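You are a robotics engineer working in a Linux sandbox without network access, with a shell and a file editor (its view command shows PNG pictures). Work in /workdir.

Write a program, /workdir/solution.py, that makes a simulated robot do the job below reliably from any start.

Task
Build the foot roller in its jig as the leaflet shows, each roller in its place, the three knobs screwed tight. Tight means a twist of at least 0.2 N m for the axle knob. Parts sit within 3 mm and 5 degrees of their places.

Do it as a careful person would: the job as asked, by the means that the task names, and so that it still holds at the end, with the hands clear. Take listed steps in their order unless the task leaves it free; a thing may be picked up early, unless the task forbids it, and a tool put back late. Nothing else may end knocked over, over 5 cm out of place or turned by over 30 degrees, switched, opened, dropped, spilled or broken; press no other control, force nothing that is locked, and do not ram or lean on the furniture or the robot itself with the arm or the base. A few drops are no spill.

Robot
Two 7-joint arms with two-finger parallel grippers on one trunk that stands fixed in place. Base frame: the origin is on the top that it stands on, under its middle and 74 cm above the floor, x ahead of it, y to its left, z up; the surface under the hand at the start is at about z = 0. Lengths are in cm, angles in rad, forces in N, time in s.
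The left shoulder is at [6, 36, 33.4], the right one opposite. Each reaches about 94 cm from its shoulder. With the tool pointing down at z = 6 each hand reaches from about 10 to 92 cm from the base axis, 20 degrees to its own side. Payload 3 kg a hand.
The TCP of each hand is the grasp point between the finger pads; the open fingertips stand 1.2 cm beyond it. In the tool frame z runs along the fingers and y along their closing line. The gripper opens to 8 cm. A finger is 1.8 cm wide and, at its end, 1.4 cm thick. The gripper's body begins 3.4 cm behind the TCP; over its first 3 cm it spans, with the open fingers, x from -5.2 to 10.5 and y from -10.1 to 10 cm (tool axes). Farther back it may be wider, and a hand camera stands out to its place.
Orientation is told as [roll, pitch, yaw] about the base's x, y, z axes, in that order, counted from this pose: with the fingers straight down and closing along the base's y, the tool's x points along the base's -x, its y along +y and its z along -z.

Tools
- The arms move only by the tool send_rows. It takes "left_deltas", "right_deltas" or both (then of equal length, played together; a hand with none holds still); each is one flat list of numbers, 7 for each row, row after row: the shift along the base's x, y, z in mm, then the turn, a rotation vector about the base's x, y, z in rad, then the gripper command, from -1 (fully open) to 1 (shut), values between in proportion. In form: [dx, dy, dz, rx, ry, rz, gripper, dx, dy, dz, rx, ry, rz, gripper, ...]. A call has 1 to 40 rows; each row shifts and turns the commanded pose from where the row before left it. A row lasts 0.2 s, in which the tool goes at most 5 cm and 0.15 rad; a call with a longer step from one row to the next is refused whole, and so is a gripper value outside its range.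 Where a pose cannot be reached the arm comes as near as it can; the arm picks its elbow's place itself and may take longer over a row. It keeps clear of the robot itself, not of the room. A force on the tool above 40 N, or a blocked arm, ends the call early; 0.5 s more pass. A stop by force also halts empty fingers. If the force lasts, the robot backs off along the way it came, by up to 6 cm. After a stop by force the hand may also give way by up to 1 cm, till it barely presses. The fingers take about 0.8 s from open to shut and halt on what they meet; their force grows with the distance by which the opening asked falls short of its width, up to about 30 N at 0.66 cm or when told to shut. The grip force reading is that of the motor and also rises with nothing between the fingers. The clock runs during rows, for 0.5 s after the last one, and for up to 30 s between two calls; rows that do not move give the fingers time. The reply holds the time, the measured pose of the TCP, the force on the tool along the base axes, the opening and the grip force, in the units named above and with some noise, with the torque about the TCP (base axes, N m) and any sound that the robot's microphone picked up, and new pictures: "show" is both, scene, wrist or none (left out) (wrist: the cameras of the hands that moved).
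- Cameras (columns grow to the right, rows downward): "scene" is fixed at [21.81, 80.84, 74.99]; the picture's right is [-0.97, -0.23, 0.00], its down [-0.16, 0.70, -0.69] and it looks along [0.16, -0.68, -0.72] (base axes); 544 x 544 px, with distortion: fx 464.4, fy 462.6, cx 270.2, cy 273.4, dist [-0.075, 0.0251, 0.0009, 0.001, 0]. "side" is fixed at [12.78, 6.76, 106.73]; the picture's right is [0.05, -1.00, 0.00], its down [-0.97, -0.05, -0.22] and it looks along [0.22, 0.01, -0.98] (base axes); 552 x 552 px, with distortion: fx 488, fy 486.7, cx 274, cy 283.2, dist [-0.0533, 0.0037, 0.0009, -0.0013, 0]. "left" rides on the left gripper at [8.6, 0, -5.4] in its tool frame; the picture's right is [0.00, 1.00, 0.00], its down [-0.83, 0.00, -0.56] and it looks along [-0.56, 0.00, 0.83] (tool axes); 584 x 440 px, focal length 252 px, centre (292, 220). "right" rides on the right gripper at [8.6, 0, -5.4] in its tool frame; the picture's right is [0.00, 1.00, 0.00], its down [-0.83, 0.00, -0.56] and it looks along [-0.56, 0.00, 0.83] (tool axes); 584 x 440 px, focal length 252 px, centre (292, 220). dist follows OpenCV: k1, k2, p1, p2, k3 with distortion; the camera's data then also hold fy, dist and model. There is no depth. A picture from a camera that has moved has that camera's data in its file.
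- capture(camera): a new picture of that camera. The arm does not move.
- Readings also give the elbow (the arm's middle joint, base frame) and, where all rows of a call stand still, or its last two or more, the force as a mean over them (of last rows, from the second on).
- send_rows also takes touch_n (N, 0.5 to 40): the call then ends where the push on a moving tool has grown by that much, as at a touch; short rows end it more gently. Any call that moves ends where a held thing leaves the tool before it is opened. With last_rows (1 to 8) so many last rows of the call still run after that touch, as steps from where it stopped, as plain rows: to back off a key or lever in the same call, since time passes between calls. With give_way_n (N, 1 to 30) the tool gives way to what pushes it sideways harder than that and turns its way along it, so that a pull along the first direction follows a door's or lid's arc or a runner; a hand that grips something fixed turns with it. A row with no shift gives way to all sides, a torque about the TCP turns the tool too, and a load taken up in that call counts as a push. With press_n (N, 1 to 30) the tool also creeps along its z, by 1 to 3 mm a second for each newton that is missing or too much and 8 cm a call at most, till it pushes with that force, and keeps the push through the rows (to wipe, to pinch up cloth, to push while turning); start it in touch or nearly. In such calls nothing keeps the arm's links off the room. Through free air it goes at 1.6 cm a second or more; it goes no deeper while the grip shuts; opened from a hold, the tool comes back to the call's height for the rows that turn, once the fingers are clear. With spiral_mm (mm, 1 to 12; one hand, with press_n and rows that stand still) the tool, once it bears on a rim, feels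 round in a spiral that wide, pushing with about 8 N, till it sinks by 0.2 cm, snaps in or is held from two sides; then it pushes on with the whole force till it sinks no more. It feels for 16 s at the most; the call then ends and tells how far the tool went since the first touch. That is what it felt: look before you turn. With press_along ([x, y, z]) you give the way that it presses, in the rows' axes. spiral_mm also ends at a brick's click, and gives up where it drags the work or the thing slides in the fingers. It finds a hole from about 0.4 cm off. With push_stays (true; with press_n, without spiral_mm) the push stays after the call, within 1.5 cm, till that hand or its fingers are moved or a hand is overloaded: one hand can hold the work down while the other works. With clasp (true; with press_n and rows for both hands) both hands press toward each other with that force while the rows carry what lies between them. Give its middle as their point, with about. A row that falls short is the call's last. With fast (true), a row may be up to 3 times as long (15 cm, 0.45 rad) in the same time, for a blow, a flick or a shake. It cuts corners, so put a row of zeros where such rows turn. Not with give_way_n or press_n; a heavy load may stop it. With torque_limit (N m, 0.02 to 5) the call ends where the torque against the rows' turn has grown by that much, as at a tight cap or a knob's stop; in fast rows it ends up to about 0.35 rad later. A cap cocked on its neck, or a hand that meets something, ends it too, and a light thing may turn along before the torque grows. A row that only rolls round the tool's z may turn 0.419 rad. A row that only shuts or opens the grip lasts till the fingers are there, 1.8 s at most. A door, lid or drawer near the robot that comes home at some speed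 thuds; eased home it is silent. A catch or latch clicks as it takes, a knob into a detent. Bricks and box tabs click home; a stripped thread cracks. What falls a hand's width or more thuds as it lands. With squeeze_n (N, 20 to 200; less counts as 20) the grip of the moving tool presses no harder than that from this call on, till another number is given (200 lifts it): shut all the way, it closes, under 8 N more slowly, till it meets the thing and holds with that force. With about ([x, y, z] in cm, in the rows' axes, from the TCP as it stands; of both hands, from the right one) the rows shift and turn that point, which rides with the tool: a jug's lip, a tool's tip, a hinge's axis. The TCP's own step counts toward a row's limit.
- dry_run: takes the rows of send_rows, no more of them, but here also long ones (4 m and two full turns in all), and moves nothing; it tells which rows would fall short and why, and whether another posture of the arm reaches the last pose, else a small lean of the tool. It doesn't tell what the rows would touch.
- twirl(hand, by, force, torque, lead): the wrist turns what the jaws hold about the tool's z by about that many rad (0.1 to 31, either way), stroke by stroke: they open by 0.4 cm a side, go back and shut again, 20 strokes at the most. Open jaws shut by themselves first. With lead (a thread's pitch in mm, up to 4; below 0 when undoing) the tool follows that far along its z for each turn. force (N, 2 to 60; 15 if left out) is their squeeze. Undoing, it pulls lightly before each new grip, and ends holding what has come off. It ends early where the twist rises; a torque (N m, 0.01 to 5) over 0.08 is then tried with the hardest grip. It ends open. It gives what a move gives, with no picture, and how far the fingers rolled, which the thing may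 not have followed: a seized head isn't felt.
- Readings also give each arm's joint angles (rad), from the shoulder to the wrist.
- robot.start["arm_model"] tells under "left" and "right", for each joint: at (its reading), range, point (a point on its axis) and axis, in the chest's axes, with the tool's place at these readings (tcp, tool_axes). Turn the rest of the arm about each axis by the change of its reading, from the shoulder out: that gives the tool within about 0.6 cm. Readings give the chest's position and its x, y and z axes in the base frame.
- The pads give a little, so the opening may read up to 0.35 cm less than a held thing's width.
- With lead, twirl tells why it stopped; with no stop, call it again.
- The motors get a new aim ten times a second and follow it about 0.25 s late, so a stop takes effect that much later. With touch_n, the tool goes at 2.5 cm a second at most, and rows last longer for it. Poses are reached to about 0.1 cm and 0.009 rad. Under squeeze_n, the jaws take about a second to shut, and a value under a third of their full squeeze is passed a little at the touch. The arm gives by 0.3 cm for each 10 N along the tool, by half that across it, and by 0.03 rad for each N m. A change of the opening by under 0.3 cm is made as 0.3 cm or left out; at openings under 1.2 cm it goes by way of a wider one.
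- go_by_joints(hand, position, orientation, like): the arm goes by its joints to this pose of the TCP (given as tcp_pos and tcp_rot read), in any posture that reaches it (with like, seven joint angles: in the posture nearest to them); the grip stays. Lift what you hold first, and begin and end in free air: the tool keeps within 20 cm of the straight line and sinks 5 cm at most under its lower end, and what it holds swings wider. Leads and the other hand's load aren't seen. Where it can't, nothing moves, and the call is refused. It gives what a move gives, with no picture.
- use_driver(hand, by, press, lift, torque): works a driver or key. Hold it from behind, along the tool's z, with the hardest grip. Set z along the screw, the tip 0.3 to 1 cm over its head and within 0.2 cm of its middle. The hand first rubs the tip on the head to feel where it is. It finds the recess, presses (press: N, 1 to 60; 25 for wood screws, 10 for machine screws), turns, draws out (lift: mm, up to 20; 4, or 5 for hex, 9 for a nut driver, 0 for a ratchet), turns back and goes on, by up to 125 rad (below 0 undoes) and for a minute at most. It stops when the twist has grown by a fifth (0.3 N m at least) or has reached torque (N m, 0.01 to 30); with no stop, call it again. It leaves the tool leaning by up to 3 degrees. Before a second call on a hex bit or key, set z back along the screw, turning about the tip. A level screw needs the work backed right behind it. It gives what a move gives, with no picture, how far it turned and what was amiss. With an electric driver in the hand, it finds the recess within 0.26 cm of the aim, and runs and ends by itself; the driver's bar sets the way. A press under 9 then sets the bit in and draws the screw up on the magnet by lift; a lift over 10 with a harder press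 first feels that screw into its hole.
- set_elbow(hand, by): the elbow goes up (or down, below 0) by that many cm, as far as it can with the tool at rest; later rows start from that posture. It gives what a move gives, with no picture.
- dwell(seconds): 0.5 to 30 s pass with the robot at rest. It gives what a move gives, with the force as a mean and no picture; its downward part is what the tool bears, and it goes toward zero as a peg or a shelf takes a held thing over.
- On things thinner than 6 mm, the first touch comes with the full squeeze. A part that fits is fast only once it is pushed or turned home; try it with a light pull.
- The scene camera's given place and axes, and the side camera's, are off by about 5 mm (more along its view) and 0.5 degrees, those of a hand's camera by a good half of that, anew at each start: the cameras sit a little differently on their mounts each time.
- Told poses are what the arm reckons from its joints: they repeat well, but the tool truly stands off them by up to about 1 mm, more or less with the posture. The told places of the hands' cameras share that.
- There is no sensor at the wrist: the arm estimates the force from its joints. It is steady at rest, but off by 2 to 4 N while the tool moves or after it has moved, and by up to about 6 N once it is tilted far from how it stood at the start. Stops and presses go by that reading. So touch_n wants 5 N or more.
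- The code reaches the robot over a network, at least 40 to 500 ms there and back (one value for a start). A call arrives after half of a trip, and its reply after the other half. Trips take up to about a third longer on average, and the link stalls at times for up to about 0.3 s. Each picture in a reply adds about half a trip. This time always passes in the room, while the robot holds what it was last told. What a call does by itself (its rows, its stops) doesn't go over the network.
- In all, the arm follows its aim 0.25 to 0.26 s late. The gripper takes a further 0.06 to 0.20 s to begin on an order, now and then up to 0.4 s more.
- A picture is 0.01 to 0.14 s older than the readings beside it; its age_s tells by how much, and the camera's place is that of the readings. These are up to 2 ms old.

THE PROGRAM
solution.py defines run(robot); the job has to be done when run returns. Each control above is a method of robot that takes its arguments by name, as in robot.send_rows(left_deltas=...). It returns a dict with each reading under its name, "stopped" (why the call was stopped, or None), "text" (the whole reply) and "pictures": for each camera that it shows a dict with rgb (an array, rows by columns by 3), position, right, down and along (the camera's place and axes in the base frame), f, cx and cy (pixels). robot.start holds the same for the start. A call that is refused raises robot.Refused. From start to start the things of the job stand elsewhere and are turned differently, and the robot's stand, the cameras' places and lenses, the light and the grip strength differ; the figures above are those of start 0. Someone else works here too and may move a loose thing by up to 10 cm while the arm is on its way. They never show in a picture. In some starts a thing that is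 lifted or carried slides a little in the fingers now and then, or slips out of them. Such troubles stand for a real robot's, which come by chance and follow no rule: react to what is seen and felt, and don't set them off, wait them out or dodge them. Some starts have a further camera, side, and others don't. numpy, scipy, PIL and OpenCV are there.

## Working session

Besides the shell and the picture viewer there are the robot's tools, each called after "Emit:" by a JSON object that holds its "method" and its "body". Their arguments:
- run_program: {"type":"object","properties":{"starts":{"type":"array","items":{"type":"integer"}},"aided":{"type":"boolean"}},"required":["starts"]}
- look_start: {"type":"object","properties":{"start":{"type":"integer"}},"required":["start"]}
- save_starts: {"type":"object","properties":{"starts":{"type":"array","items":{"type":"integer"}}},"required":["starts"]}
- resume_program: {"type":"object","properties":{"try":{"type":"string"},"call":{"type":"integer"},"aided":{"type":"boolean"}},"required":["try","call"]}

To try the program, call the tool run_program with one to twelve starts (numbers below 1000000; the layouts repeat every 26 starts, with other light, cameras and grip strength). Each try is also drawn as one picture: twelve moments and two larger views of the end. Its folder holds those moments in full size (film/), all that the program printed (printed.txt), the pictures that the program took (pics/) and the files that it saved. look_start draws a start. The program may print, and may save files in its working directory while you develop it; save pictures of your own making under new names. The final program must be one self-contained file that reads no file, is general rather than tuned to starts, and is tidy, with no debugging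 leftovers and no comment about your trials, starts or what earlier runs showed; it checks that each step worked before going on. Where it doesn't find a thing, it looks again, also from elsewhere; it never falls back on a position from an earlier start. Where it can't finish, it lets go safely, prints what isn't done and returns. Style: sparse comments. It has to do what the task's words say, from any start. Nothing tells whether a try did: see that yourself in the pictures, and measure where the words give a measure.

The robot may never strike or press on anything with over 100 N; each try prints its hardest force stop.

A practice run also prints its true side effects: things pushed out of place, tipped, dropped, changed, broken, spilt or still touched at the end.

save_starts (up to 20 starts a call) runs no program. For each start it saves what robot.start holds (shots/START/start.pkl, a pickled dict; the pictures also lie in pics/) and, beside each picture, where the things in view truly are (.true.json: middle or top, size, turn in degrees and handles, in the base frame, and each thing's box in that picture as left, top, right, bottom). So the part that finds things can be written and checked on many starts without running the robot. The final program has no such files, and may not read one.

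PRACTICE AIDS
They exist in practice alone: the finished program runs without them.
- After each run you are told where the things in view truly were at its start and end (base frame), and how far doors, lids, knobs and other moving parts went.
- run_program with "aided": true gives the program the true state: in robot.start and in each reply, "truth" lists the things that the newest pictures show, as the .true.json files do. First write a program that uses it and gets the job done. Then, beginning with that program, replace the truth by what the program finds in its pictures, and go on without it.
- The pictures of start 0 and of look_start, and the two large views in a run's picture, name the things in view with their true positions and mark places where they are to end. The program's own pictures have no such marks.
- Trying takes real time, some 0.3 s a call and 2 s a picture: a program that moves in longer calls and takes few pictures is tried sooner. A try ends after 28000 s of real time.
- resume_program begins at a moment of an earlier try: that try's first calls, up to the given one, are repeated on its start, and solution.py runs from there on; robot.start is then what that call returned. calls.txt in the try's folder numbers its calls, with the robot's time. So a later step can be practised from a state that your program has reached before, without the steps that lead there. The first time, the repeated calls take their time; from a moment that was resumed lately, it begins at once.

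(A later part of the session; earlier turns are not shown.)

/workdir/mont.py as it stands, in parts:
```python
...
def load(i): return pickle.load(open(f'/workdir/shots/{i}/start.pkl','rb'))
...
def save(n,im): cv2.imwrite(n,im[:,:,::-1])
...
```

```bash
cd /workdir && cat src/h_job.py
```

```text
TILTS = (0.25, -0.3, 0.45, -0.45, -0.6, 0.65, 0.9, 1.05)
ODD_TILTS = (0.08, -0.08, 0.16, -0.18, 0.35, -0.38, 0.55, -0.52, 0.78)
JIG_VIEWS = ((0, 20), (1, 31), (1, 16), (2, 31), (2, 20), (3, 15))
CELLS = GROUND[::10, ::10].reshape(-1, 3)
TIP_Z, SHOULDER_Z = JIG[2] + AXLE_TOP, JIG[2] + AXLE_SHOULDER

# A step puts a part of this kind over that axle (-1, 0 or 1), with its foot at that height.
Step = namedtuple("Step", "kind axle height")
STEPS = [Step("axle board", 0, JIG[2]),
         *(Step(kind, axle, JIG[2] + BOARD[2] + layer * ROLLER_H)
           for layer, kinds in enumerate(LAYERS) for axle, kind in zip((-1, 0, 1), kinds)),
         Step("side board", 0, SHOULDER_Z),
         *(Step("knob", axle, SHOULDER_Z + BOARD[2]) for axle in (-1, 0, 1))]
RELEASE_Z = TIP_Z - 5.45
# A knob that is stiff before it has turned this far is not yet down on the board.
LEAST_SCREWING = 8 * np.pi

# How far off its place each part may come down and still go in.
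PLAY = {"axle board": 0.12, "side board": 0.08, "knob": 0.055, **dict.fromkeys(ROLLERS, 0.11)}
OFFSETS = np.stack(np.meshgrid(*[np.linspace(-0.7, 0.7, 71)] * 2, 0.0, indexing="ij"), -1)[:, :, 0]


def slot(jig, step):
    return Thing(step.kind, jig.world([step.axle * PITCH, 0, step.height]), jig.yaw)


def grasp_choices(thing):
    """The turns of the hand, its shifts along the part and its rises that a grasp may have."""
    if thing.kind == "side board":
        return (0, np.pi), (0, -2.5, 2.5, -4.5, 4.5), (0, 0.65)
    if thing.lean == TOPPLED:
        return (-np.pi / 2, np.pi / 2), (0, -3, -1.5, 1.5), 0
    turns = np.arange(0, 24, 3 if thing.kind == "axle board" else 1) * np.pi / 12
    return turns[np.abs(wrap(turns, np.pi / 2)) < 0.3] if thing.lies else turns, 0, 0


def tilt_cost(tilt):
    return 4 + 4 * abs(tilt) if tilt else 0.0


class Job:
    def __init__(self, robot):
        self.robot = robot
        self.scene = Scene()
        self.hands = [Hand(robot, name, self.scene) for name in HANDS]
        for hand, other in (self.hands, self.hands[::-1]):
            hand.pair(other)
        self.scene.widen(self.robot_balls() + [0, 0, 0, 2])
        self.left_to_do = list(STEPS)
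        self.setbacks = []
        self.roomy = []
        self.unchecked = None

    def robot_balls(self, loaded=True):
        return np.vstack([MAST_BALLS, *(hand.hull(loaded=loaded) for hand in self.hands)])

    def look(self, hand, at_work=False):
        """A picture from a hand. At work, the held part and the build are not masked."""
        view = View(self.robot.capture(camera=hand.name)["pictures"][hand.name], hand.mount)
        view.cover(self.robot_balls(not at_work))
        view.screen(self.scene.screens(not at_work))
        return view

    # Finding things

    def vantages(self, interest):
        """Postures to look from, each with its hand and the cells that it takes in; the most telling first."""
        options = []
        for hand in self.hands:
            nodes, slack = hand.planner.free_nodes(hand.tool_balls(), alone=True)
            places, axes = hand.arm.forward(nodes)
            easy = (slack > 2) & (np.abs(nodes[:, 2]) < 0.1) & (places[:, 1] * np.sign(hand.arm.shoulder[1]) > -3)
            nodes, places, axes = nodes[easy], places[easy], axes[easy]
            rays = CELLS - (places + axes @ CAMERA_PLACE)[:, None]
            right, down, along = (rays @ (axes @ CAMERA_AXES)).transpose(2, 0, 1)
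            reach = np.linalg.norm(rays, axis=2)
            seen = (np.abs(right) < along) & (np.abs(down + along / 4) < along / 2) & (-rays[..., 2] > 0.62 * reach)
            worth = (seen * np.minimum(1, (55 / reach) ** 2)) @ interest / (1 + 0.15 * np.abs(nodes - hand.q).max(1))
            options += [(worth[k], hand, nodes[k], seen[k]) for k in np.argsort(-worth)[:3]]
        return [option[1:] for option in sorted(options, key=lambda option: -option[0])]

    def look_round(self, near=None, count=14):
        """Takes new views of the table into the scene, first round a given place; yields each with its hand."""
        interest = np.exp(-np.hypot((CELLS[:, 0] - 28) / 42, CELLS[:, 1] / 75) ** 6) + 0.02
        if near is not None:
            interest += 30 * np.exp(-(np.linalg.norm(CELLS[:, :2] - near[:2], axis=1) / 14) ** 2)
        for _ in range(count):
            unseen = np.where(self.scene.table[::10, ::10].ravel(), 0.3, 1.0)
            for hand, posture, cells in self.vantages(interest * unseen * (self.scene.wall_distance(CELLS) > -12)):
                try:
                    hand.travel(posture)
                except Trouble:
                    continue
                view = self.look(hand)
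                self.scene.update(view)
                interest[cells] *= np.where(view.shows(CELLS[cells]), 0.15, 0.6)
                yield hand, view
                break

    def missing(self):
        kinds = [step.kind for step in self.left_to_do]
        return {kind for kind in kinds if kinds.count(kind) > len(self.scene.loose(kind))}

    def survey(self):
        views = [View(picture) for picture in self.robot.start["pictures"].values()]
        for view in views:
            view.cover(self.robot_balls())
            self.scene.chart(view)
        for hand in self.hands:
            hand.shift(UP * max(0.0, 37 - hand.place[2]))
        views, takers = [], []
        for hand, view in self.look_round():
            views.append(view)
            takers.append(hand)
            if len(views) > 1 and not self.scene.leaflet:
                self.scene.place_leaflet(views)
                for earlier in views:
                    self.scene.update(earlier)
            if len(views) > 3 and self.scene.jig and not self.missing():
                break
        if not self.scene.jig:
            raise Trouble("the jig is not to be seen")
        self.scene.place_leaflet(views)
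        for hand in self.hands:
            self.calibrate(hand)
        for hand, view in zip(takers, views):
            view.remount(hand.mount)
        self.scene.place_leaflet(views)
        if not any(hand.jig for hand in self.hands):
            self.scene.things.remove(self.scene.jig)
            self.scene.jig = None
            raise Trouble("the jig is not where it seemed to be")

    def view_from(self, hand, place, yaw):
        """A picture with the fingers straight down at a place, or as little above it as can be; else None."""
        for extra in (0, 5, 10):
            q, good = hand.arm.inverse([place + UP * extra] * 3, tool_axes(yaw), np.array(SWIVELS[:3]))
            for posture in q[good & (hand.planner.slack(q, hand.tool_balls(), alone=True) > 0)][:1]:
                try:
                    hand.travel(posture)
                except Trouble:
                    continue
                return self.look(hand, at_work=True)
        return None

    def calibrate(self, hand):
        """Learns how the hand's camera sits, and where this arm has the jig."""
        for rise in (0, 4):
            jig = self.scene.jig
            views = [self.view_from(hand, jig.place + UP * (height + rise), jig.yaw + quarter * np.pi / 2)
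                     for quarter, height in JIG_VIEWS]
            views = [view for view in views if view]
            if len(views) < 3:
                continue
            mount, jig, support = fit_mount(views, self.scene.jig)
            if support > 0.4:
                hand.mount, hand.jig = mount, jig
                self.scene.jig.place, self.scene.jig.yaw = jig.place, jig.yaw
                for view in views[1::2]:
                    self.scene.update(view)
                return

    # Taking parts

    def grasp(self, hand, thing, tilt=0.0):
        """The best way for a hand to come at a part, or None."""
        grip = GRIPS[thing.kind]
        turns, shifts, rises = (grid.ravel() for grid in np.meshgrid(*grasp_choices(thing)))
        axes = np.array([tool_axes(thing.yaw + angle, tilt) for angle in turns])
        places = thing.place + np.outer(shifts, heading(thing.yaw))
        places[:, 2] += np.maximum(grip.height + rises, hand_depth(tilt) + 0.25)
        if thing.lean == TOPPLED:
            places = thing.world(np.outer(8 + shifts, UP)) * [1, 1, 0] + UP * (hand_depth(tilt) + 0.25)
        elif thing.kind == "axle board":
            places += UP * 0.6 * bool(tilt)
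        else:
            places -= 0.5 * axes[:, :, 2] * [1, 1, 0]
        holds = [Hold.of(thing, *pose) for pose in zip(places, axes)]
        costs = tilt_cost(tilt) + np.abs(np.sin(turns)) * (thing.kind in BOARDS) + np.abs(shifts) + 5 * rises
        costs += [30 * hold.release()[0] for hold in holds] + 40 * np.abs(wrap(turns, np.pi / 2)) * thing.lies
        for by, way in self.setbacks:
            if by is hand and thing.covers(way.place, 10 if thing.lean == TOPPLED else 1.5):
                costs += 2 + 5 * (np.linalg.norm(axes - way.axes, axis=(1, 2)) < 0.7)
        balls = np.vstack([HAND_BALLS, finger_balls(grip.opening)])
        if tilt and thing.kind != "axle board":
            load = holds[0].balls()
            load[:, 3] = np.minimum(load[:, 3] - 0.6, self.scene.distance(thing.middle[None], [thing]) - 1.2)
            balls = np.vstack([balls, load])
        return hand.planner.approach(places, axes, balls, hand.q, [thing], costs)

    def choose(self, things, tilts=TILTS):
        """The hand, the part and the way of the easiest grasp, or None."""
        options = []
        for tilt in (0.0, *tilts):
            if any(way.cost < tilt_cost(tilt) + 1 for *_, way in options):
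                break
            ways = [(hand, thing, self.grasp(hand, thing, tilt)) for thing in things for hand in self.hands if hand.jig]
            options += [option for option in ways if option[2]]
        return min(options, key=lambda option: option[2].cost, default=None)

    def locate(self, hand, thing):
        """Where exactly a part is, seen from just over it; None if it is not there."""
        view = self.look(hand)
        if thing.lean == TOPPLED:
            return thing if has_axles(view, thing) else None
        if thing.kind in ROUND and view.steepness(thing.place) > 0.5:
            found, support = fit_round(view, thing, (0.8, 0.4))
        else:
            found, support = fit_thing([view], thing, (0.8, 0.4))
        if found.kind in ROLLERS and not found.lean:
            bore, contrast = find_hole(view, found.place + UP * (ROLLER_H - 0.1), np.eye(3), BORE_R, 0.5)
            if contrast > 0.4:
                found.place[:2], support = bore[:2], max(support, contrast / 2)
        found.blur = view.blur(found.place)
        return found if support > 0.4 else None

    def take(self, hand, thing, way):
        """Comes at a part, looks at it twice, grips and lifts it. False if it isn't where it was seen."""
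        planned = thing
        hand.leave()
        hand.grip(GRIPS[thing.kind].opening)
        self.setbacks.append((hand, way))
        hand.enter(way)
        self.scene.update(self.look(hand))
        thing = next((new for new in self.scene.loose(thing.kind) if new.is_near(planned, 0.6, 0.06)), None)
        if not thing or hand.planner.slack(way.postures, hand.tool_balls(), True, [thing], alone=True).min() < -0.3:
            self.setbacks.pop()
            return False

        hand.line(way.place - 4.8 * way.axes[:, 2])
        found = self.locate(hand, planned)
        if not found or not found.is_near(planned, 1.0, 0.1):
            self.scene.things.remove(thing)
            self.scene.things += [found] if found and found.kind in ROUND else []
            hand.leave()
            self.scene.update(self.look(hand))
            return False
        swing = turn(UP * wrap(found.yaw - planned.yaw, np.pi) * (found.lies or found.kind in BOARDS))
        self.close_on(hand, found, found.place + swing @ (way.place - planned.place), swing @ way.axes)
        self.scene.things.remove(thing)
        self.setbacks.pop()
        hand.shift(UP * 1.0)
        hand.leave()
        return True

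    def close_on(self, hand, thing, place, axes):
        grip = GRIPS[thing.kind]
        hand.line(place - 4.0 * axes[:, 2], axes)
        if not any(hand.line(place, step=1.0, touch_n=force) or np.linalg.norm(hand.place - place) < 0.3
                   for force in (8, 10)):
            raise Trouble(f"the fingers met something on their way to the {thing.kind} part")
        hand.grip(0.0)
        endwise = thing.lies and abs(thing.axes[:, 2] @ hand.axes[:, 1]) > 0.7
        if not (abs(hand.gap - OUTLINES[thing.kind][3]) < 0.35 if endwise else grip.least < hand.gap < grip.most):
            gap = hand.gap
            hand.grip(grip.opening)
            raise Trouble(f"the fingers closed to {gap} cm on the {thing.kind} part")
        if thing.kind != "axle board" or thing.lies:
            thing.yaw += wrap(yaw_of(hand.axes) - thing.yaw, np.pi / 2 if thing.lies else 2 * np.pi)
        hand.hold = Hold.of(thing, hand.place, hand.axes)

    def free_spots(self, hand, reach):
        """Places with bare table that far round them, well within the hand's reach; the best first."""
        bare = cv2.distanceTransform(self.scene.table.astype(np.uint8), cv2.DIST_L2, 5) * CELL
        spots, bare = GROUND[::5, ::5].reshape(-1, 3), bare[::5, ::5].ravel()
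        along, across, _ = np.abs((spots - self.scene.jig.place) @ self.scene.jig.axes).T
        from_build = outside(along - BOARD[0] / 2, across - BOARD[1] / 2)
        from_arms = [np.linalg.norm((spots - each.arm.shoulder)[:, :2], axis=1) for each in (hand, hand.other)]
        room = np.minimum(self.scene.distance(spots), bare + 2) - reach
        from_walls = self.scene.wall_distance(spots)
        merit = (np.minimum(room, 7) + 0.3 * np.minimum(from_walls, 25)
                 + 0.3 * np.minimum(spots[:, 0], 24) - 0.3 * np.abs(from_arms[0] - 48) - 0.05 * from_build)
        good = (room > 1.5) & (from_build > reach + 8) & (from_arms[1] > reach + 20) & (from_walls > 15)
        chosen = []
        for spot in spots[good][np.argsort(-merit[good])]:
            if all(np.linalg.norm(spot - other) > 5 for other in chosen):
                chosen.append(spot)
                yield spot
            if len(chosen) == 25:
                return

    def resting_place(self, hand):
        """A way to a free spot, and the held part there: as upright as can be, and easy to take again."""
        hold, kind, options = hand.hold, hand.hold.thing.kind, []
        _, tilt, lean = hold.release()
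        axes = np.array([tool_axes(yaw, tilt) for yaw in np.arange(12) * np.pi / 6])
        height = max(hold.depth(axes[0]), hand_depth(tilt) + 0.15) + 1.0
        offsets = UP * height - axes @ hold.solid().mean(0) * [1, 1, 0]
        for spot in self.free_spots(hand, OUTLINES[kind][0] + OUTLINES[kind][2]):
            if any(by is hand and np.linalg.norm((old.place - spot)[:2]) < 8 for by, old in self.setbacks):
                continue
            way = hand.planner.approach(spot + offsets, axes, hand.tool_balls(), hand.q)
            if way:
                along, _, up = (way.axes @ hold.axes).T
                thing = Thing(kind, spot, np.arctan2(up[0], -up[1]) if lean else np.arctan2(along[1], along[0]), lean)
                again = self.choose([thing], TILTS if lean else ())
                options += [(way.cost + again[2].cost + (again[0] is not hand), way, thing)] if again else []
                if options and (options[-1][0] < 1.5 or len(options) == (3 if lean else 12)):
                    break
        if not options:
            raise Trouble(f"there is no free spot for the {kind} part")
        return min(options, key=lambda option: option[0])[1:]

    def set_aside(self, hand):
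        way, thing = self.resting_place(hand)
        lowest = max(hand.hold.depth(way.axes) - 0.6, hand_depth(hand.hold.release()[1]) + 0.15)
        self.setbacks.append((hand, way))
        hand.enter(way)
        self.setbacks.pop()
        hand.line(way.place - 2.0 * way.axes[:, 2])
        hand.line(way.place, step=1.0, touch_n=6)
        hand.touch_down(hand.held_place()[2] + lowest - hand.place[2], 0.3)
        thing.blur = 1.0
        hand.let_go()
        self.scene.things.append(thing)
        hand.leave()

    def fetch(self, kind):
        """Gives the hand that then holds a part of that kind, in a way that it can be fitted."""
        search = None
        for _ in range(24):
            choice = self.choose(self.scene.loose(kind)) or self.choose(self.scene.loose(kind), ODD_TILTS)
            if not choice:
                search = search or self.look_round()
                if not next(search, None):
                    break
            elif self.take(*choice):
                hand = choice[0]
                if not hand.hold.thing.lean and (kind == "axle board" or hand.axes[2, 2] < -0.999):
                    return hand
                self.set_aside(hand)
        raise Trouble(f"no {kind} part is in reach")

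    def make_room(self):
        """Moves away the parts that could not be reached once the build stands beside them."""
        scene = self.scene
        for _ in range(4):
            near = [thing for thing in scene.loose("side board", *ROUND) if scene.jig.covers(thing.place, 14)
                    and not any(thing.is_near(old, 0.7, 0.1) for old in self.roomy)]
            things = scene.things
            scene.things = [scene.jig, *scene.loose("side board", *ROUND), *(slot(scene.jig, step) for step in STEPS)]
            self.roomy += [thing for thing in near if self.choose([thing])]
            scene.things = things
            choice = self.choose([thing for thing in near if thing not in self.roomy])
            if not choice:
                return
            if self.take(*choice):
                self.set_aside(choice[0])

    # Building

    def hold_over(self, hand, goal, height):
        """Brings the held part upright over its place, with its foot at that height."""
        yaw = goal.yaw + np.pi * ((hand.axes @ hand.hold.axes)[:, 0] @ goal.axes[:, 0] < 0)
        hand.line(*hand.hold.tool_pose(goal.place * [1, 1, 0] + UP * height, yaw))

    def lower(self, hand, goal, height, depth, tries):
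        """Lowers the held part toward a height until its foot is below depth. False if it keeps landing on a rim.

        Each touch rules out the places round it, and the next is made where the way in most likely is.
        """
        spread = np.linalg.norm(OFFSETS @ hand.axes * [1, 1.4, 0], axis=2)
        belief = np.exp(-(spread / 0.11) ** 2 / 2) + 0.03 * np.exp(-(spread / 0.3) ** 2 / 2)
        step, lags = 0.5 if goal.kind in ROLLERS else 0.2, []
        for _ in range(tries):
            level = hand.touch_down(height, step)
            if level < depth:
                return True
            lags.append(hand.held_place() - hand.aim[0] - hand.aim[1] @ hand.hold.place)
            offsets = OFFSETS - (hand.held_place() - goal.place) * [1, 1, 0]
            away, play = np.linalg.norm(offsets, axis=2), PLAY[goal.kind]
            if goal.kind in ROLLERS and level > (TIP_Z + SHOULDER_Z) / 2:
                play = 0.26
            elif goal.kind in ROLLERS:
                belief[away > 0.36] *= 0.05
            belief[away < play] *= 0.1
            hand.shift(UP * 0.35)
            if goal.kind == "axle board":
                # It swings in the fingers toward the end that has landed on the fence.
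                belief /= 1 + np.exp(60 * offsets @ self.look_at_board(hand))
            best = OFFSETS.reshape(-1, 3)[cv2.GaussianBlur(belief, (0, 0), 30 * play).argmax()]
            spot = Thing(goal.kind, goal.place + best - np.mean(lags, axis=0), goal.yaw)
            self.hold_over(hand, spot, max(level + 0.35, FENCE_TOP + 0.7))
        return False

    def look_at_board(self, hand):
        """Sees, from above the build, how the board sits in the fingers; gives how far its foot has moved in them."""
        if hand.place[2] < hand.way.hover[2] - 1:
            hand.shift(UP * (hand.way.hover[2] - hand.place[2]))
        before = hand.held_place()
        hand.hold = fit_hold(self.look(hand, at_work=True), hand.place, hand.axes, hand.hold)
        return hand.held_place() - before

    def seat_board(self, hand, goal):
        rim, leeway = (FENCE_TOP, 0.17) if goal.kind == "axle board" else (TIP_Z, 0.4)
        for _ in range(2):
            self.look_at_board(hand)
            self.hold_over(hand, goal, rim + 0.7)
            if self.lower(hand, goal, goal.place[2] - 0.5, goal.place[2] + leeway, 6):
                return hand.let_go()
        raise Trouble(f"the {goal.kind} does not go into its place")

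    def thread_roller(self, hand, goal):
        self.hold_over(hand, goal, TIP_Z + 1.0)
        if not self.lower(hand, goal, RELEASE_Z, RELEASE_Z + 0.5, 9):
            raise Trouble(f"the {goal.kind} roller does not go onto its axle")
        hand.let_go()

    def seat_knob(self, hand, goal):
        """Feels the top of the stud from off its middle and sets the knob in below that."""
        aside = 0.35 * hand.axes[:, 1]
        self.hold_over(hand, Thing("knob", goal.place + aside, goal.yaw), TIP_Z + 1.0)
        top = hand.touch_down(TIP_Z - 0.7, 0.2)
        hand.shift(UP * 0.35)
        hand.shift(-aside)
        if abs(top - TIP_Z - 0.05) > 0.4 or not self.lower(hand, goal, top - 0.8, top - 0.16, 16):
            raise Trouble("the knob does not go onto its stud")
        # The thread may have drawn the knob in, and the arm must not pull on it.
        hand.touch_down(top - 0.8, 0.2)

    def tighten(self, hand, goal):
        """Screws down the knob that sits on its stud between the fingers."""
        hand.hold, seated, rolled = None, hand.place[2], 0.0
        for angle in (2.3, *[14.0] * 6):
            reply = hand.twirl(angle)
            rolled += reply["fingers rolled"]
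            if "rose to the torque" in reply["text"] and rolled > LEAST_SCREWING:
                return
            if hand.gap < GRIPS["knob"].least or hand.place[2] > seated + 0.18:
                break
            hand.line(goal.place + UP * max(hand.place[2] - goal.place[2], 1.6), hand.way.axes)
        if hand.gap > GRIPS["knob"].least and "still held" in hand.twirl(-min(rolled + 10, 31))["text"]:
            knob = Thing("knob", hand.place - UP * GRIPS["knob"].height, yaw_of(hand.axes))
            hand.hold, hand.opening, hand.width = Hold.of(knob, hand.place, hand.axes), 0.0, hand.gap
            raise Trouble("the knob does not take its thread")
        hand.grip(GRIPS["knob"].opening)
        raise Slipped("knob", hand.place)

    def screw_knob(self, hand, goal):
        self.seat_knob(hand, goal)
        self.tighten(hand, goal)

    def presence(self, hand, goal):
        """Looks across the row at a part's place; yields, from either side, the share of its top that is seen."""
        length, width, rounding, height = OUTLINES[goal.kind]
        beyond = -0.1 if goal.kind == "knob" else 0.65 * width + 0.45 * rounding
        rim = hand.jig.world([[x, y, JIG[2]] for x in (-10.5, 10.5) for y in (-3, -1, 1, 3)])
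        for yaw in sorted(goal.yaw + np.array([-0.5, 0.5]) * np.pi,
                          key=lambda yaw: abs(hand.q[6] - hand.arm.sense * wrap(yaw - yaw_of(hand.axes)) + 0.8)):
            toward = tool_axes(yaw)[:, 0]
            view = self.view_from(hand, goal.place * [1, 1, 0] + 4 * toward + UP * 26, yaw)
            if view:
                spots = [goal.world([x * (length + rounding), 0, height - 0.15]) - (beyond + y) * toward
                         for x in (-0.55, -0.45, 0.45, 0.55) for y in (-0.15, 0, 0.15)]
                blue, green, _ = sample(view.tones, view.project(spots)).T
                grey = np.clip(np.median(sample(view.tones, view.project(rim))[:, 0]), -0.42, -0.26)
                wooden = (blue < grey - 0.13) & (green < 0.18)
                yield np.mean({"studded": green > 0.18, "knob": ~wooden}.get(goal.kind, wooden))

    def come_over(self, hand, poses):
        """Goes to where the best straight way down to one of these tool poses at the build begins."""
        built = [thing for thing in self.scene.things if thing.built]
        way = hand.planner.approach(*map(np.array, zip(*poses)), hand.tool_balls(), hand.q, built)
        if not way:
            raise Trouble(f"the {hand.name} hand can't reach the jig")
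        hand.enter(way)
        return way

    def lies_flat(self, hand, goal):
        """Feels the middle axle's top with shut fingers: it is higher if an end of the board is on the fence."""
        top = goal.place * [1, 1, 0] + UP * (TIP_Z + hand_depth(0.0))
        hand.leave()
        hand.grip(0.0)
        self.come_over(hand, [(top, tool_axes(goal.yaw + swing)) for swing in (0, np.pi)])
        hand.line(top + UP * 1.5)
        for force in (6, 9):
            hand.line(top - UP * 0.5, step=0.2, touch_n=force)
        flat = hand.place[2] < top[2] + 0.2
        hand.line(top + UP * 1.5)
        hand.grip(GRIPS[goal.kind].opening)
        return flat

    def fit(self, step):
        hand = self.fetch(step.kind)
        goal = slot(hand.jig, step)
        height = {"knob": TIP_Z - 0.3, **dict.fromkeys(ROLLERS, RELEASE_Z)}.get(step.kind, step.height)
        foot = goal.place * [1, 1, 0] + UP * height
        way = self.come_over(hand, [hand.hold.tool_pose(foot, goal.yaw + swing) for swing in (0, np.pi)])
        action = {"knob": self.screw_knob, **dict.fromkeys(BOARDS, self.seat_board)}.get(step.kind, self.thread_roller)
        try:
            action(hand, goal)
            sure = True
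        except Slipped:
            # What slips on its axle may still get to its place.
            if step.kind in BOARDS:
                raise
            hand.grip(GRIPS[step.kind].opening)
            sure = False
        goal.built = True
        self.scene.things.append(goal)
        self.unchecked = hand, way, goal, sure

    def check(self):
        """Strikes the last step off the list, unless the part is not seen in its place."""
        hand, way, goal, sure = self.unchecked
        hand.leave()
        present = sure
        for share in self.presence(hand, goal):
            present = share > (0.1 if sure else 0.6)
            if present:
                break
        trouble = None if present else Slipped(goal.kind, goal.place)
        if present and goal.kind == "axle board" and not self.lies_flat(hand, goal):
            self.close_on(hand, goal, goal.place + UP * (GRIPS[goal.kind].height + 0.4), hand.way.axes)
            trouble = Trouble("the axle board lies askew in the jig")
        if present and goal.kind == "knob" and not sure:
            hand.enter(way)
            hand.line(way.place + UP * 2)
            hand.line(way.place, step=1.0, touch_n=8)
            self.tighten(hand, goal)
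        self.unchecked = None
        if trouble:
            self.scene.things.remove(goal)
            raise trouble
        self.left_to_do.pop(0)

    def advance(self):
        if not self.unchecked:
            self.fit(self.left_to_do[0])
        self.check()

    def recover(self, trouble=None):
        for hand in self.hands:
            if not hand.hold and hand.opening < 1:
                hand.grip(4.5)
            hand.leave()
            if hand.hold:
                self.set_aside(hand)
        if isinstance(trouble, Slipped):
            for _ in self.look_round(trouble.place, 6):
                if trouble.kind not in self.missing():
                    break

    def attempt(self, action):
        """Tries an action until it works: fifteen times at most, and seven times for the same trouble."""
        troubles = []
        while True:
            try:
                if troubles:
                    self.recover(troubles[-1])
                return action()
            except (Trouble, self.robot.Refused) as trouble:
                troubles.append(trouble)
                if len(troubles) == 15 or sum(str(old) == str(trouble) for old in troubles) == 7:
                    raise Trouble(str(trouble)) from trouble
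                print(f"Trying again: {trouble}.")

    def work(self):
        self.attempt(self.survey)
        while self.left_to_do:
            self.attempt(self.make_room)
            self.attempt(self.advance)

    def withdraw(self):
        for hand in self.hands:
            with suppress(Trouble, self.robot.Refused):
                hand.avoid(np.array([[*self.scene.jig.place + UP * TIP_Z / 2, 17.0]]))

    def stop(self):
        """Puts down what is still held: on a free spot, or else right under the hand."""
        with suppress(Trouble, self.robot.Refused):
            self.recover()
        for hand in self.hands:
            with suppress(Trouble, self.robot.Refused):
                if hand.hold:
                    hand.touch_down(0.0, 0.5)
                    hand.let_go()
                    hand.shift(UP * 8)


def run(robot):
    job = Job(robot)
    try:
        job.work()
        job.withdraw()
        print("The foot roller is built and its three knobs are tight.")
    except Exception as trouble:
        print(f"Stopped: {trouble}. Not fitted:", ", ".join(step.kind for step in job.left_to_do))
        job.stop()
```

```bash
cd /workdir && python3 -c "
from PIL import Image, ImageDraw
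import json
d='runs/036_start1023/pics/'
names=['050_right','053_right','055_right','061_right','064_right','075_right','083_right','099_right','101_right','129_right','131_right','133_right','139_right','141_right','156_right','160_right']
W,H=438,330
im=Image.new('RGB',(W*4,H*4))
for i,n in enumerate(names):
    p=Image.open(d+n+'.png').convert('RGB').resize((W,H))
    ImageDraw.Draw(p).text((5,5),n,fill=(255,0,0))
    im.paste(p,((i%4)*W,(i//4)*H))
    j=json.load(open(d+n+'.json'))
    print(n,{k:j[k] for k in j if k in('t','position','age_s')})
im.save('/tmp/m1.png')
"; cat runs/036_start1023/pics/061_right.json
```

```text
050_right {'position': [37.6, -15.42, 36.27], 'age_s': 0.052}
053_right {'position': [37.54, -15.4, 25.28], 'age_s': 0.041}
055_right {'position': [28.88, -23.98, 20.27], 'age_s': 0.049}
061_right {'position': [9.19, 5.85, 26.68], 'age_s': 0.049}
064_right {'position': [9.24, 5.83, 22.45], 'age_s': 0.051}
075_right {'position': [37.56, -15.37, 24.91], 'age_s': 0.044}
083_right {'position': [24.86, -23.95, 31.28], 'age_s': 0.053}
099_right {'position': [43.46, -34.92, 25.94], 'age_s': 0.043}
101_right {'position': [43.51, -34.9, 12.77], 'age_s': 0.037}
129_right {'position': [21.34, -1.89, 25.98], 'age_s': 0.054}
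131_right {'position': [21.56, -1.54, 16.88], 'age_s': 0.034}
133_right {'position': [21.54, -1.58, 25.95], 'age_s': 0.036}
139_right {'position': [46.15, -56.1, 25.97], 'age_s': 0.036}
141_right {'position': [46.15, -56.09, 12.7], 'age_s': 0.039}
156_right {'position': [24.82, -29.61, 31.27], 'age_s': 0.043}
160_right {'position': [50.11, -29.84, 31.25], 'age_s': 0.052}
{"position": [9.19, 5.85, 26.68], "right": [-0.0893, 0.996, -0.0022], "down": [0.8244, 0.0751, 0.5611], "along": [0.559, 0.0483, -0.8277], "f": 251.7, "cx": 292.0, "cy": 220.0, "age_s": 0.049}
```

View /tmp/m1.png

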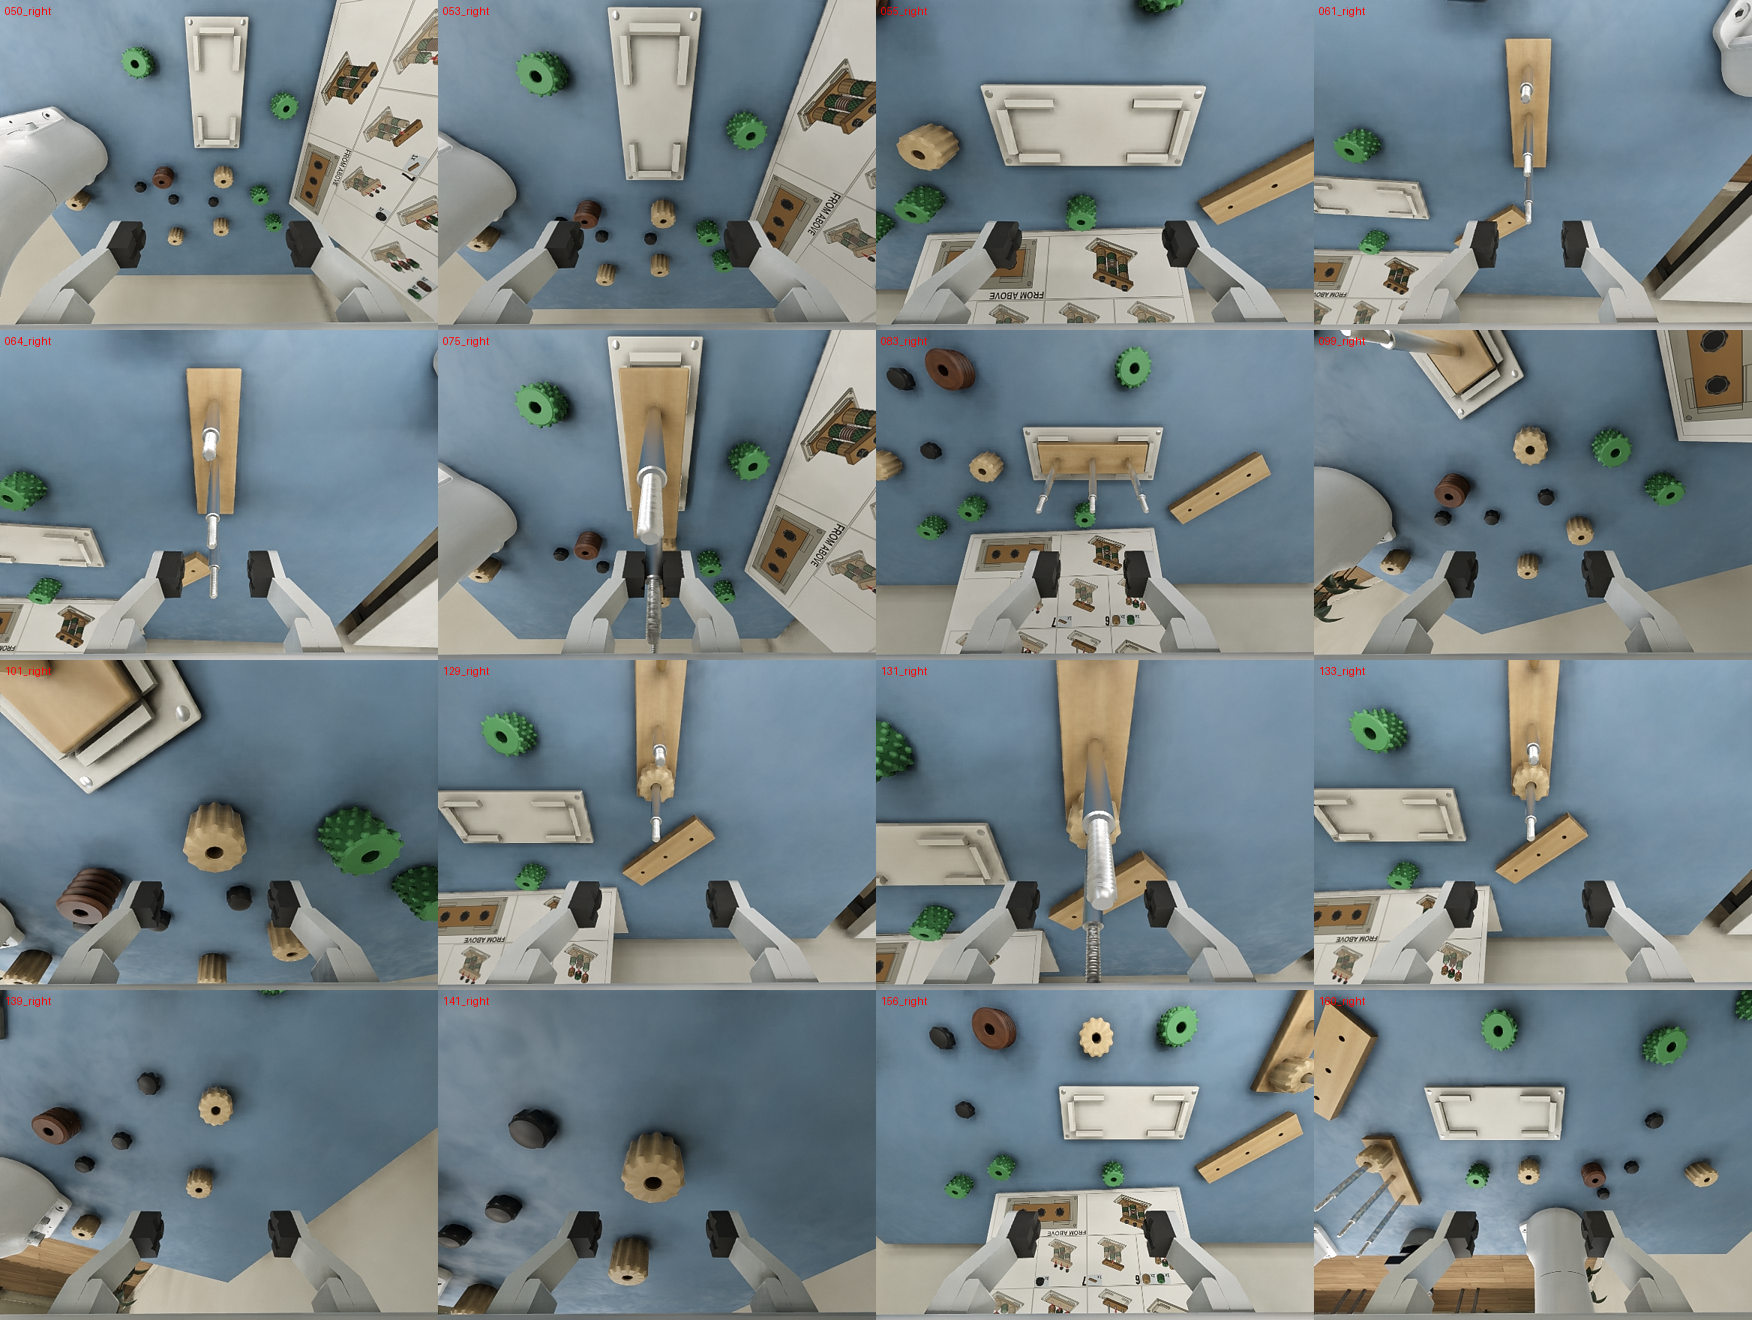

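```bash
cd /workdir && cat src/g_hand.py; cat dev.py; cat mk.sh
```

```text
# How each part is taken: the TCP's height over its foot, the opening, and the widths that mean it is held.
Grip = namedtuple("Grip", "height opening least most")
GRIPS = {"axle board": Grip(12.4, 3.5, 0.55, 1.3), "side board": Grip(1.45, 6.5, 4.8, 5.45),
         "knob": Grip(1.5, 4.5, 2.15, 3.0), **{kind: Grip(2.7, 5.9, 3.8, 4.7) for kind in ROLLERS}}

# The tilts at which the hand still clears the table when it sets a part down.
TILT_RANGE = {"axle board": (-1.2, 1.35), "knob": (-0.64, 0.95), **dict.fromkeys(ROLLERS, (-0.66, 1.0))}


class Hold(namedtuple("Hold", "thing place axes")):
    """A part in the fingers, with its foot's place and its axes in the tool's frame."""

    @classmethod
    def of(cls, thing, place, axes):
        """The hold that a tool at this pose gets; the fingers draw the part into their middle."""
        own = axes.T @ thing.axes
        return cls(thing, (thing.middle - place) @ axes * [1, 0, 1] - own[:, 2] * OUTLINES[thing.kind][3] / 2, own)

    def solid(self):
        return self.place + SOLIDS[self.thing.kind] @ self.axes.T

    def depth(self, axes):
        """How far the part reaches below the TCP of a tool with these axes."""
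        return -(self.solid() @ axes[2]).min()

    def balls(self):
        hull = self.thing.balls()
        return np.c_[self.place + hull[:, :3] @ self.axes.T, hull[:, 3]]

    def tool_pose(self, place, yaw):
        """Where the tool has to be for the part to stand upright at a place."""
        axes = turn(UP * yaw) @ self.axes.T
        return place - axes @ self.place, axes

    def release(self):
        """The tool's tilt that sets the part down most nearly upright: its cost, the tilt, and the part's lean then."""
        x, y, z = self.axes[:, 2]
        upright = np.arctan2(x, -z)
        if not self.thing.lean:
            return 0.0, upright, 0.0
        if abs(y) > 0.7:
            return 1.5, 0.0, np.pi / 2
        quarter = np.pi / 2
        leans = {"axle board": (0.0, TOPPLED, -TOPPLED)}.get(self.thing.kind, (0.0, quarter, -quarter, np.pi))
        options = []
        for lean in leans:
            ideal = wrap(upright + lean)
            tilt = np.clip(ideal, *TILT_RANGE[self.thing.kind])
            lean = abs(lean) % np.pi if self.thing.kind in ROLLERS else abs(lean)
            strict = lean or self.thing.kind == "axle board"
            options.append((lean / quarter + (40 if strict else 1.5) * (ideal - tilt) ** 2, tilt, lean))
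        return min(options)


def fit_hold(view, place, axes, hold):
    """How a board sits in the fingers, by its outline."""
    level = turn([0.0, -hold.release()[1], 0.0])

    def moved(values):
        swing = turn(level @ values[3:])
        return Hold(hold.thing, swing @ hold.place + level @ values[:3], swing @ hold.axes)

    def model(values):
        return place + moved(values).solid() @ axes.T

    doubt = {"axle board": [0.1, 0.02, 0.5, 0.01, 0.05, 0.1],
             "side board": [0.5, 0.02, 0.3, 0.003, 0.05, 0.003]}[hold.thing.kind]
    values, support = fit_outline([view], model, np.zeros(6), doubt, (1.2, 0.6, 0.3), "board")
    return moved(values) if support > 0.3 else hold


class Hand:
    """One arm: its readings, the pose last asked of it, and its moves."""

    def __init__(self, robot, name, room):
        self.robot, self.name = robot, name
        self.arm = Arm(robot.start, name)
        self.planner = Planner(self.arm, room)
        self.other = self.hold = self.way = self.jig = None
        self.mount = np.zeros(6)
        self.opening = self.width = 8.0
        self.read(robot.start)
        self.aim = self.place, self.axes

    def pair(self, other):
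        self.other = other
        self.planner.other_foot = np.vstack([other.arm.hull[other.arm.link == 0], [[*other.arm.shoulder, 6.8]]])

    def read(self, reply):
        self.place = np.array(reply[self.name + "_tcp_pos"])
        self.axes = Rotation.from_euler("xyz", reply[self.name + "_tcp_rot"]).as_matrix() @ DOWN_POSE
        self.q = np.array(reply[self.name + "_joint angles"])
        self.gap = reply[self.name + "_finger_gap"]
        return reply

    def check_hold(self, stopped):
        if not self.hold:
            return
        moved = "left the tool" in (stopped or "")
        if moved:
            self.rows(count=5)
        if self.gap < 0.4:
            lost, self.hold = self.hold, None
            raise Slipped(lost.thing.kind, self.place + self.axes @ lost.place)
        if moved or abs(self.gap - self.width) > 0.35:
            self.width = self.gap
            raise Trouble(f"the {self.hold.thing.kind} part has shifted in the fingers")

    def held_place(self):
        return self.place + self.axes @ self.hold.place

    def tool_balls(self, loaded=True):
        load = [self.hold.balls()] if self.hold and loaded else []
        return np.vstack([HAND_BALLS, finger_balls(max(self.gap, self.opening)), *load])

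    def hull(self, q=None, loaded=True):
        centres, radii, _ = self.arm.balls(self.q if q is None else q, self.tool_balls(loaded))
        return np.c_[centres.reshape(-1, 3), np.tile(radii, len(centres))]

    def order(self):
        return 1 - self.opening / 4

    def rows(self, shift=np.zeros(3), twist=np.zeros(3), count=1, **options):
        row = [*(10 * shift / count), *(twist / count), self.order()]
        return self.read(self.robot.send_rows(**{self.name + "_deltas": [float(v) for v in row] * count}, **options))

    def line(self, place, axes=None, step=3.0, **options):
        """Goes straight to a pose; False if something stopped it on the way."""
        start, axes = self.aim[0], self.aim[1] if axes is None else axes
        shift, twist = place - start, turn_between(self.aim[1], axes)
        count = int(np.clip(np.ceil(max(np.linalg.norm(shift) / step, np.linalg.norm(twist) / 0.1)), 1, 40))
        stopped = self.rows(shift, twist, count, **options)["stopped"]
        miss = np.linalg.norm(self.place - place)
        if stopped:
            part = np.clip((self.place - start) @ shift / max(shift @ shift, 1e-6), 0, 1)
            self.aim = start + part * shift, turn(part * twist) @ self.aim[1]
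        elif miss > 0.2 or np.linalg.norm(turn_between(self.axes, axes)) > 0.03:
            self.aim = self.place, self.axes
        else:
            self.aim = np.array(place), axes
        self.check_hold(stopped)
        return not stopped and miss < 0.6

    def shift(self, by, **options):
        return self.line(self.aim[0] + by, **options)

    def touch_down(self, height, step):
        """Lowers the held part's foot to a height, or until it rests on something; gives the height it came to."""
        for force in (6, 9):
            if self.shift(UP * (height - self.held_place()[2]), step=step, touch_n=force):
                break
        return self.held_place()[2]

    def twirl(self, angle):
        options = {"torque": 0.35, "lead": 1.0} if angle > 0 else {"lead": -1.0}
        reply = self.read(self.robot.twirl(hand=self.name, by=angle, force=15, **options))
        self.aim, self.opening = (self.place, self.axes), self.gap
        return reply

    def grip(self, opening):
        self.opening = opening
        self.rows()
        self.width = self.gap

    def let_go(self):
        hold, self.hold = self.hold, None
        self.grip(GRIPS[hold.thing.kind].opening)

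    def enter(self, way):
        """Goes to where a straight way in begins, and makes sure that the robot would go in and out again."""
        self.travel(way.postures[-1], way.postures)
        self.way = way
        rows = [float(v) for sign in (1, -1) for v in [*(sign * (way.place - way.hover)), 0, 0, 0, self.order()] * 10]
        if "would fall short" in self.robot.dry_run(**{self.name + "_deltas": rows})["text"]:
            raise Trouble(f"the {self.name} hand would come too near the robot")

    def leave(self):
        """Goes back out of the straight way that it is on."""
        if self.way:
            _, axes, hover, postures, _ = self.way
            left = (self.aim[0] - hover) @ axes[:, 2]
            if left > 0.1:
                self.shift(-left * axes[:, 2])
            self.way = None
            if np.linalg.norm(self.place - hover) > 2.0 and not (self.line(hover, axes) or self.hop(postures[-1])):
                raise Trouble(f"the {self.name} hand can't back out")

    def hop(self, q):
        """Goes by the joints to a posture; False if the robot won't."""
        (place,), (axes,) = self.arm.forward(q)
        angles = Rotation.from_matrix(axes @ DOWN_POSE).as_euler("xyz")
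        try:
            reply = self.read(self.robot.go_by_joints(hand=self.name, position=place.tolist(),
                                                      orientation=angles.tolist(), like=q.tolist()))
        except self.robot.Refused:
            return False
        arrived = not reply["stopped"] and np.linalg.norm(self.place - place) < 0.6
        self.aim = (place, axes) if arrived else (self.place, self.axes)
        self.check_hold(reply["stopped"])
        if not arrived:
            raise Trouble(f"the {self.name} arm was stopped on its way")
        return True

    def follow(self, goal):
        """Makes a straight joint move; what the robot won't do by its joints is done in short lines."""
        for _ in range(16):
            if self.hop(goal):
                return
            (place,), (axes,) = self.arm.forward(goal)
            left = np.linalg.norm(place - self.place) / 9 + np.linalg.norm(turn_between(self.axes, axes))
            if left > 2 and self.hop((self.q + goal) / 2):
                continue
            (place,), (axes,) = self.arm.forward(self.q + (goal - self.q) / max(1.0, left))
            if not self.line(place, axes):
                break
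            if left <= 1:
                return
        raise Trouble(f"the {self.name} arm can't go on")

    def stages(self, a, b):
        """Splits a joint move until each piece stays near its straight line."""
        way = self.arm.forward(np.linspace(a, b, 9))[0]
        bulge = np.linalg.norm(way - np.linspace(way[0], way[-1], 9), axis=1).max()
        if bulge < 9 and way[:, 2].min() > min(way[0, 2], way[-1, 2]) - 2.5 and np.abs(b - a).max() < 3.0:
            return [b]
        return self.stages(a, (a + b) / 2) + self.stages((a + b) / 2, b)

    def travel(self, goal, then=(), polite=False):
        """Goes to a posture through free air. The other arm makes room, also for the postures in then."""
        self.leave()
        path = None if polite else self.planner.path(self.q, goal, self.tool_balls(), alone=True)
        if path:
            swept = [self.planner.sweep(a, b)[::3] for a, b in zip(path, path[1:])]
            self.other.avoid(self.hull(np.vstack([*swept, goal, *then])))
        self.planner.other = self.other.hull()
        path = self.planner.path(self.q, goal, self.tool_balls())
        if not path or self.planner.other_gap(np.vstack([goal, *then]), self.tool_balls()) < 0.5:
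            raise Trouble(f"the {self.name} arm finds no clear way")
        for a, b in zip(path, path[1:]):
            for q in self.stages(a, b):
                self.follow(q)

    def avoid(self, balls):
        """Moves this arm out of the way of the given balls, if it is in it."""
        def gaps(q):
            centres, radii, link = self.arm.balls(q, self.tool_balls())
            lower = ball_gaps(centres[:, link == 1], radii[link == 1], balls)
            return np.minimum(ball_gaps(centres[:, link > 1], radii[link > 1], balls), 3 * lower)

        balls = balls[np.unique(np.round(balls / 2.5), axis=0, return_index=True)[1]]
        now = gaps(self.q)[0]
        if now > 7.5:
            return
        self.planner.other = self.other.hull()
        nodes, slack = self.planner.free_nodes(self.tool_balls(), self.q[6])
        room = gaps(nodes)
        merit = (np.minimum(room, 9) + 0.2 * np.minimum(room, 20) + 0.5 * np.minimum(slack, 7)
                 - np.linalg.norm((nodes - self.q) * JOINT_WEIGHT, axis=1))
        for k in np.argsort(-merit)[:4]:
            if room[k] > now + 0.7 and self.planner.path(self.q, nodes[k], self.tool_balls()):
                return self.travel(nodes[k], polite=True)




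# ---- development logging
import sys,os,time,pickle,functools,traceback
np.set_printoptions(precision=2,suppress=True,linewidth=200)
class Spy:
    def __init__(s,robot):
        s.r=robot;s.start=robot.start;s.Refused=robot.Refused;s.n=0;s.t=0;s.truth=robot.start.get('truth');s.pics=[];s.job=None;s.tag='';s.shares=[];s.calls=[];s.leaf=None
    def __getattr__(s,name):
        f=getattr(s.r,name)
        def call(**k):
            s.n+=1
            try: r=f(**k)
            except s.Refused as e:
                print(f'  #{s.n} REFUSED {name} {str(e)[:40]}',np.array(k.get('position',0)),k.get('hand'));raise
            s.t=r.get('t',s.t)
            if r.get('truth'): s.truth=r['truth']
            s.calls.append((s.n,name,s.tag,k,{a:b for a,b in r.items() if a not in('pictures','truth')},[h.aim for h in s.job.hands]))
            for t in r.get('truth') or ():
                if 'leaflet' in t['name']:
                    if s.leaf and t['centre']!=s.leaf: print(f'  #{s.n} LEAFLET MOVED',s.leaf,t['centre'])
                    s.leaf=t['centre']
            if name=='go_by_joints' and np.abs(np.array(r[k['hand']+'_joint angles'])-k['like']).max()>0.3: print(f'  #{s.n} POSTURE',np.array(r[k['hand']+'_joint angles']),np.array(k['like']))
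            if name=='dry_run':
                if 'short' in r['text']: print(f'  #{s.n} DRY',r['text'][-170:])
                return r
            opts={a:b for a,b in k.items() if a in('touch_n','press_n','spiral_mm','by')}
            if name=='capture':
                h=[h for h in s.job.hands if h.name==k['camera']][0]
                s.pics.append(dict(n=s.n,tag=s.tag,hand=h.name,place=h.place,axes=h.axes,gap=h.gap,mount=h.mount,q=[x.q for x in s.job.hands],gaps=[x.gap for x in s.job.hands],hold=h.hold and (h.hold.thing.kind,h.hold.place,h.hold.axes),truth=r.get('truth'),jig=h.jig and (h.jig.place,h.jig.yaw)))
                if h.hold and r.get('truth'):
                    c=h.held_place()+(h.axes@h.hold.axes)[:,2]*(7.53 if h.hold.thing.kind=='axle board' else OUTLINES[h.hold.thing.kind][3]/2)
                    t=min(r['truth'],key=lambda t:np.linalg.norm(np.array(t['centre'])-c))
                    print(f"  #{s.n} pic{len(s.pics)} inhand {t['name']} err(tool) {(np.array(t['centre'])-c)@h.axes} tilt {t['tilt']} yaw {t['yaw']} vs {np.degrees(np.arctan2(*(h.axes@h.hold.axes)[1::-1,0])):.1f}")
            elif r.get('stopped') or name=='twirl' or 'spiral_mm' in k:
                h=k.get('hand') or ('left' if 'left_deltas' in k else 'right')
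                extra=' '.join(l for l in r['text'].split('\n') if not l.startswith(('left_','right_','t:','chest','truth')))[:260] if name=='twirl' or 'spiral_mm' in k else r['stopped'][:90]
                H=s.job.hands[HANDS.index(h)];foot=np.array(r[h+'_tcp_pos'])+(H.axes@H.hold.place if H.hold else 0)
                print(f"  #{s.n} {name} {opts} {foot} F{r[h+'_ft_force']} gap {r[h+'_finger_gap']} {extra}")
            return r
        return call
def brief(x):
    if isinstance(x,Hand): return x.name
    if isinstance(x,Thing): return f'{x.kind}@{x.place[:2]}'+(f' lean{x.lean:.1f} yaw{x.yaw:.2f}' if x.lean else '')
    if isinstance(x,Approach): return f'cost{x.cost:.1f} tilt{np.arccos(np.clip(-x.axes[2,2],-1,1)):.2f} yaw{yaw_of(x.axes):.1f}'
    if isinstance(x,Step): return f'{x.kind},{x.axle},{x.height:.1f}'
    if isinstance(x,np.ndarray): return str(x)
    return str(x)[:70]
def traced(name):
    f=getattr(Job,name)
    @functools.wraps(f)
    def g(self,*a,**k):
        R=self.robot;old=R.tag;R.tag=name
        if name not in QUIET: print(f'#{R.n} t{R.t:.0f} cpu{time.process_time():.0f} pic{len(R.pics)} {name}',*map(brief,a))
        try: r=f(self,*a,**k)
        finally: R.tag=old
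        if name=='take' and not r: print('  take -> False')
        if name=='calibrate': print('  mount',a[0].mount[:3]*10,np.degrees(a[0].mount[3:]),a[0].jig and (a[0].jig.place,round(np.degrees(a[0].jig.yaw),2)))
        if name=='survey': print('  missing',self.missing(),len(self.scene.things))
        return r
    setattr(Job,name,g)
QUIET=('view_from','make_room','presence','thread_roller','seat_board','screw_knob')
for n_ in ('survey','calibrate','take','set_aside','make_room','fit','recover','view_from','thread_roller','seat_board','screw_knob','stand_up','stop'):
    if hasattr(Job,n_): traced(n_)
_pres=Job.presence
def _pres2(self,hand,goal):
    for r in _pres(self,hand,goal):
        self.robot.shares.append((goal.kind[:3],round(float(r),2)));yield r
Job.presence=_pres2
_init=Job.__init__
def _init2(self,robot):
    robot.job=self;_init(self,robot)
Job.__init__=_init2
_travel=Hand.travel
def _travel2(self,goal,then=(),polite=False):
    try: return _travel(self,goal,then,polite)
    except Slipped: raise
    except Trouble as e:
        R=self.robot;print(f'  #{R.n} travel failed: {e}',self.q,goal)
        raise
Hand.travel=_travel2
_run=run
def run(robot):
    sys.stdout=open('out.txt','w',1);spy=Spy(robot)
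    try: _run(spy)
    except Exception: traceback.print_exc(file=sys.stdout)
    print('END',spy.n,spy.t,'cpu',time.process_time(),'low shares',[x for x in spy.shares if x[1]<0.9])
    pickle.dump(spy.calls,open('calls.pkl','wb'))
    pickle.dump((spy.pics,{k:v for k,v in robot.start.items() if k!='pictures'}),open('log.pkl','wb'))
cd /workdir && cat src/*.py > sol.py && cat sol.py dev.py > solution.py && python -c "import solution" && (python -m pyflakes sol.py 2>/dev/null; true)
```

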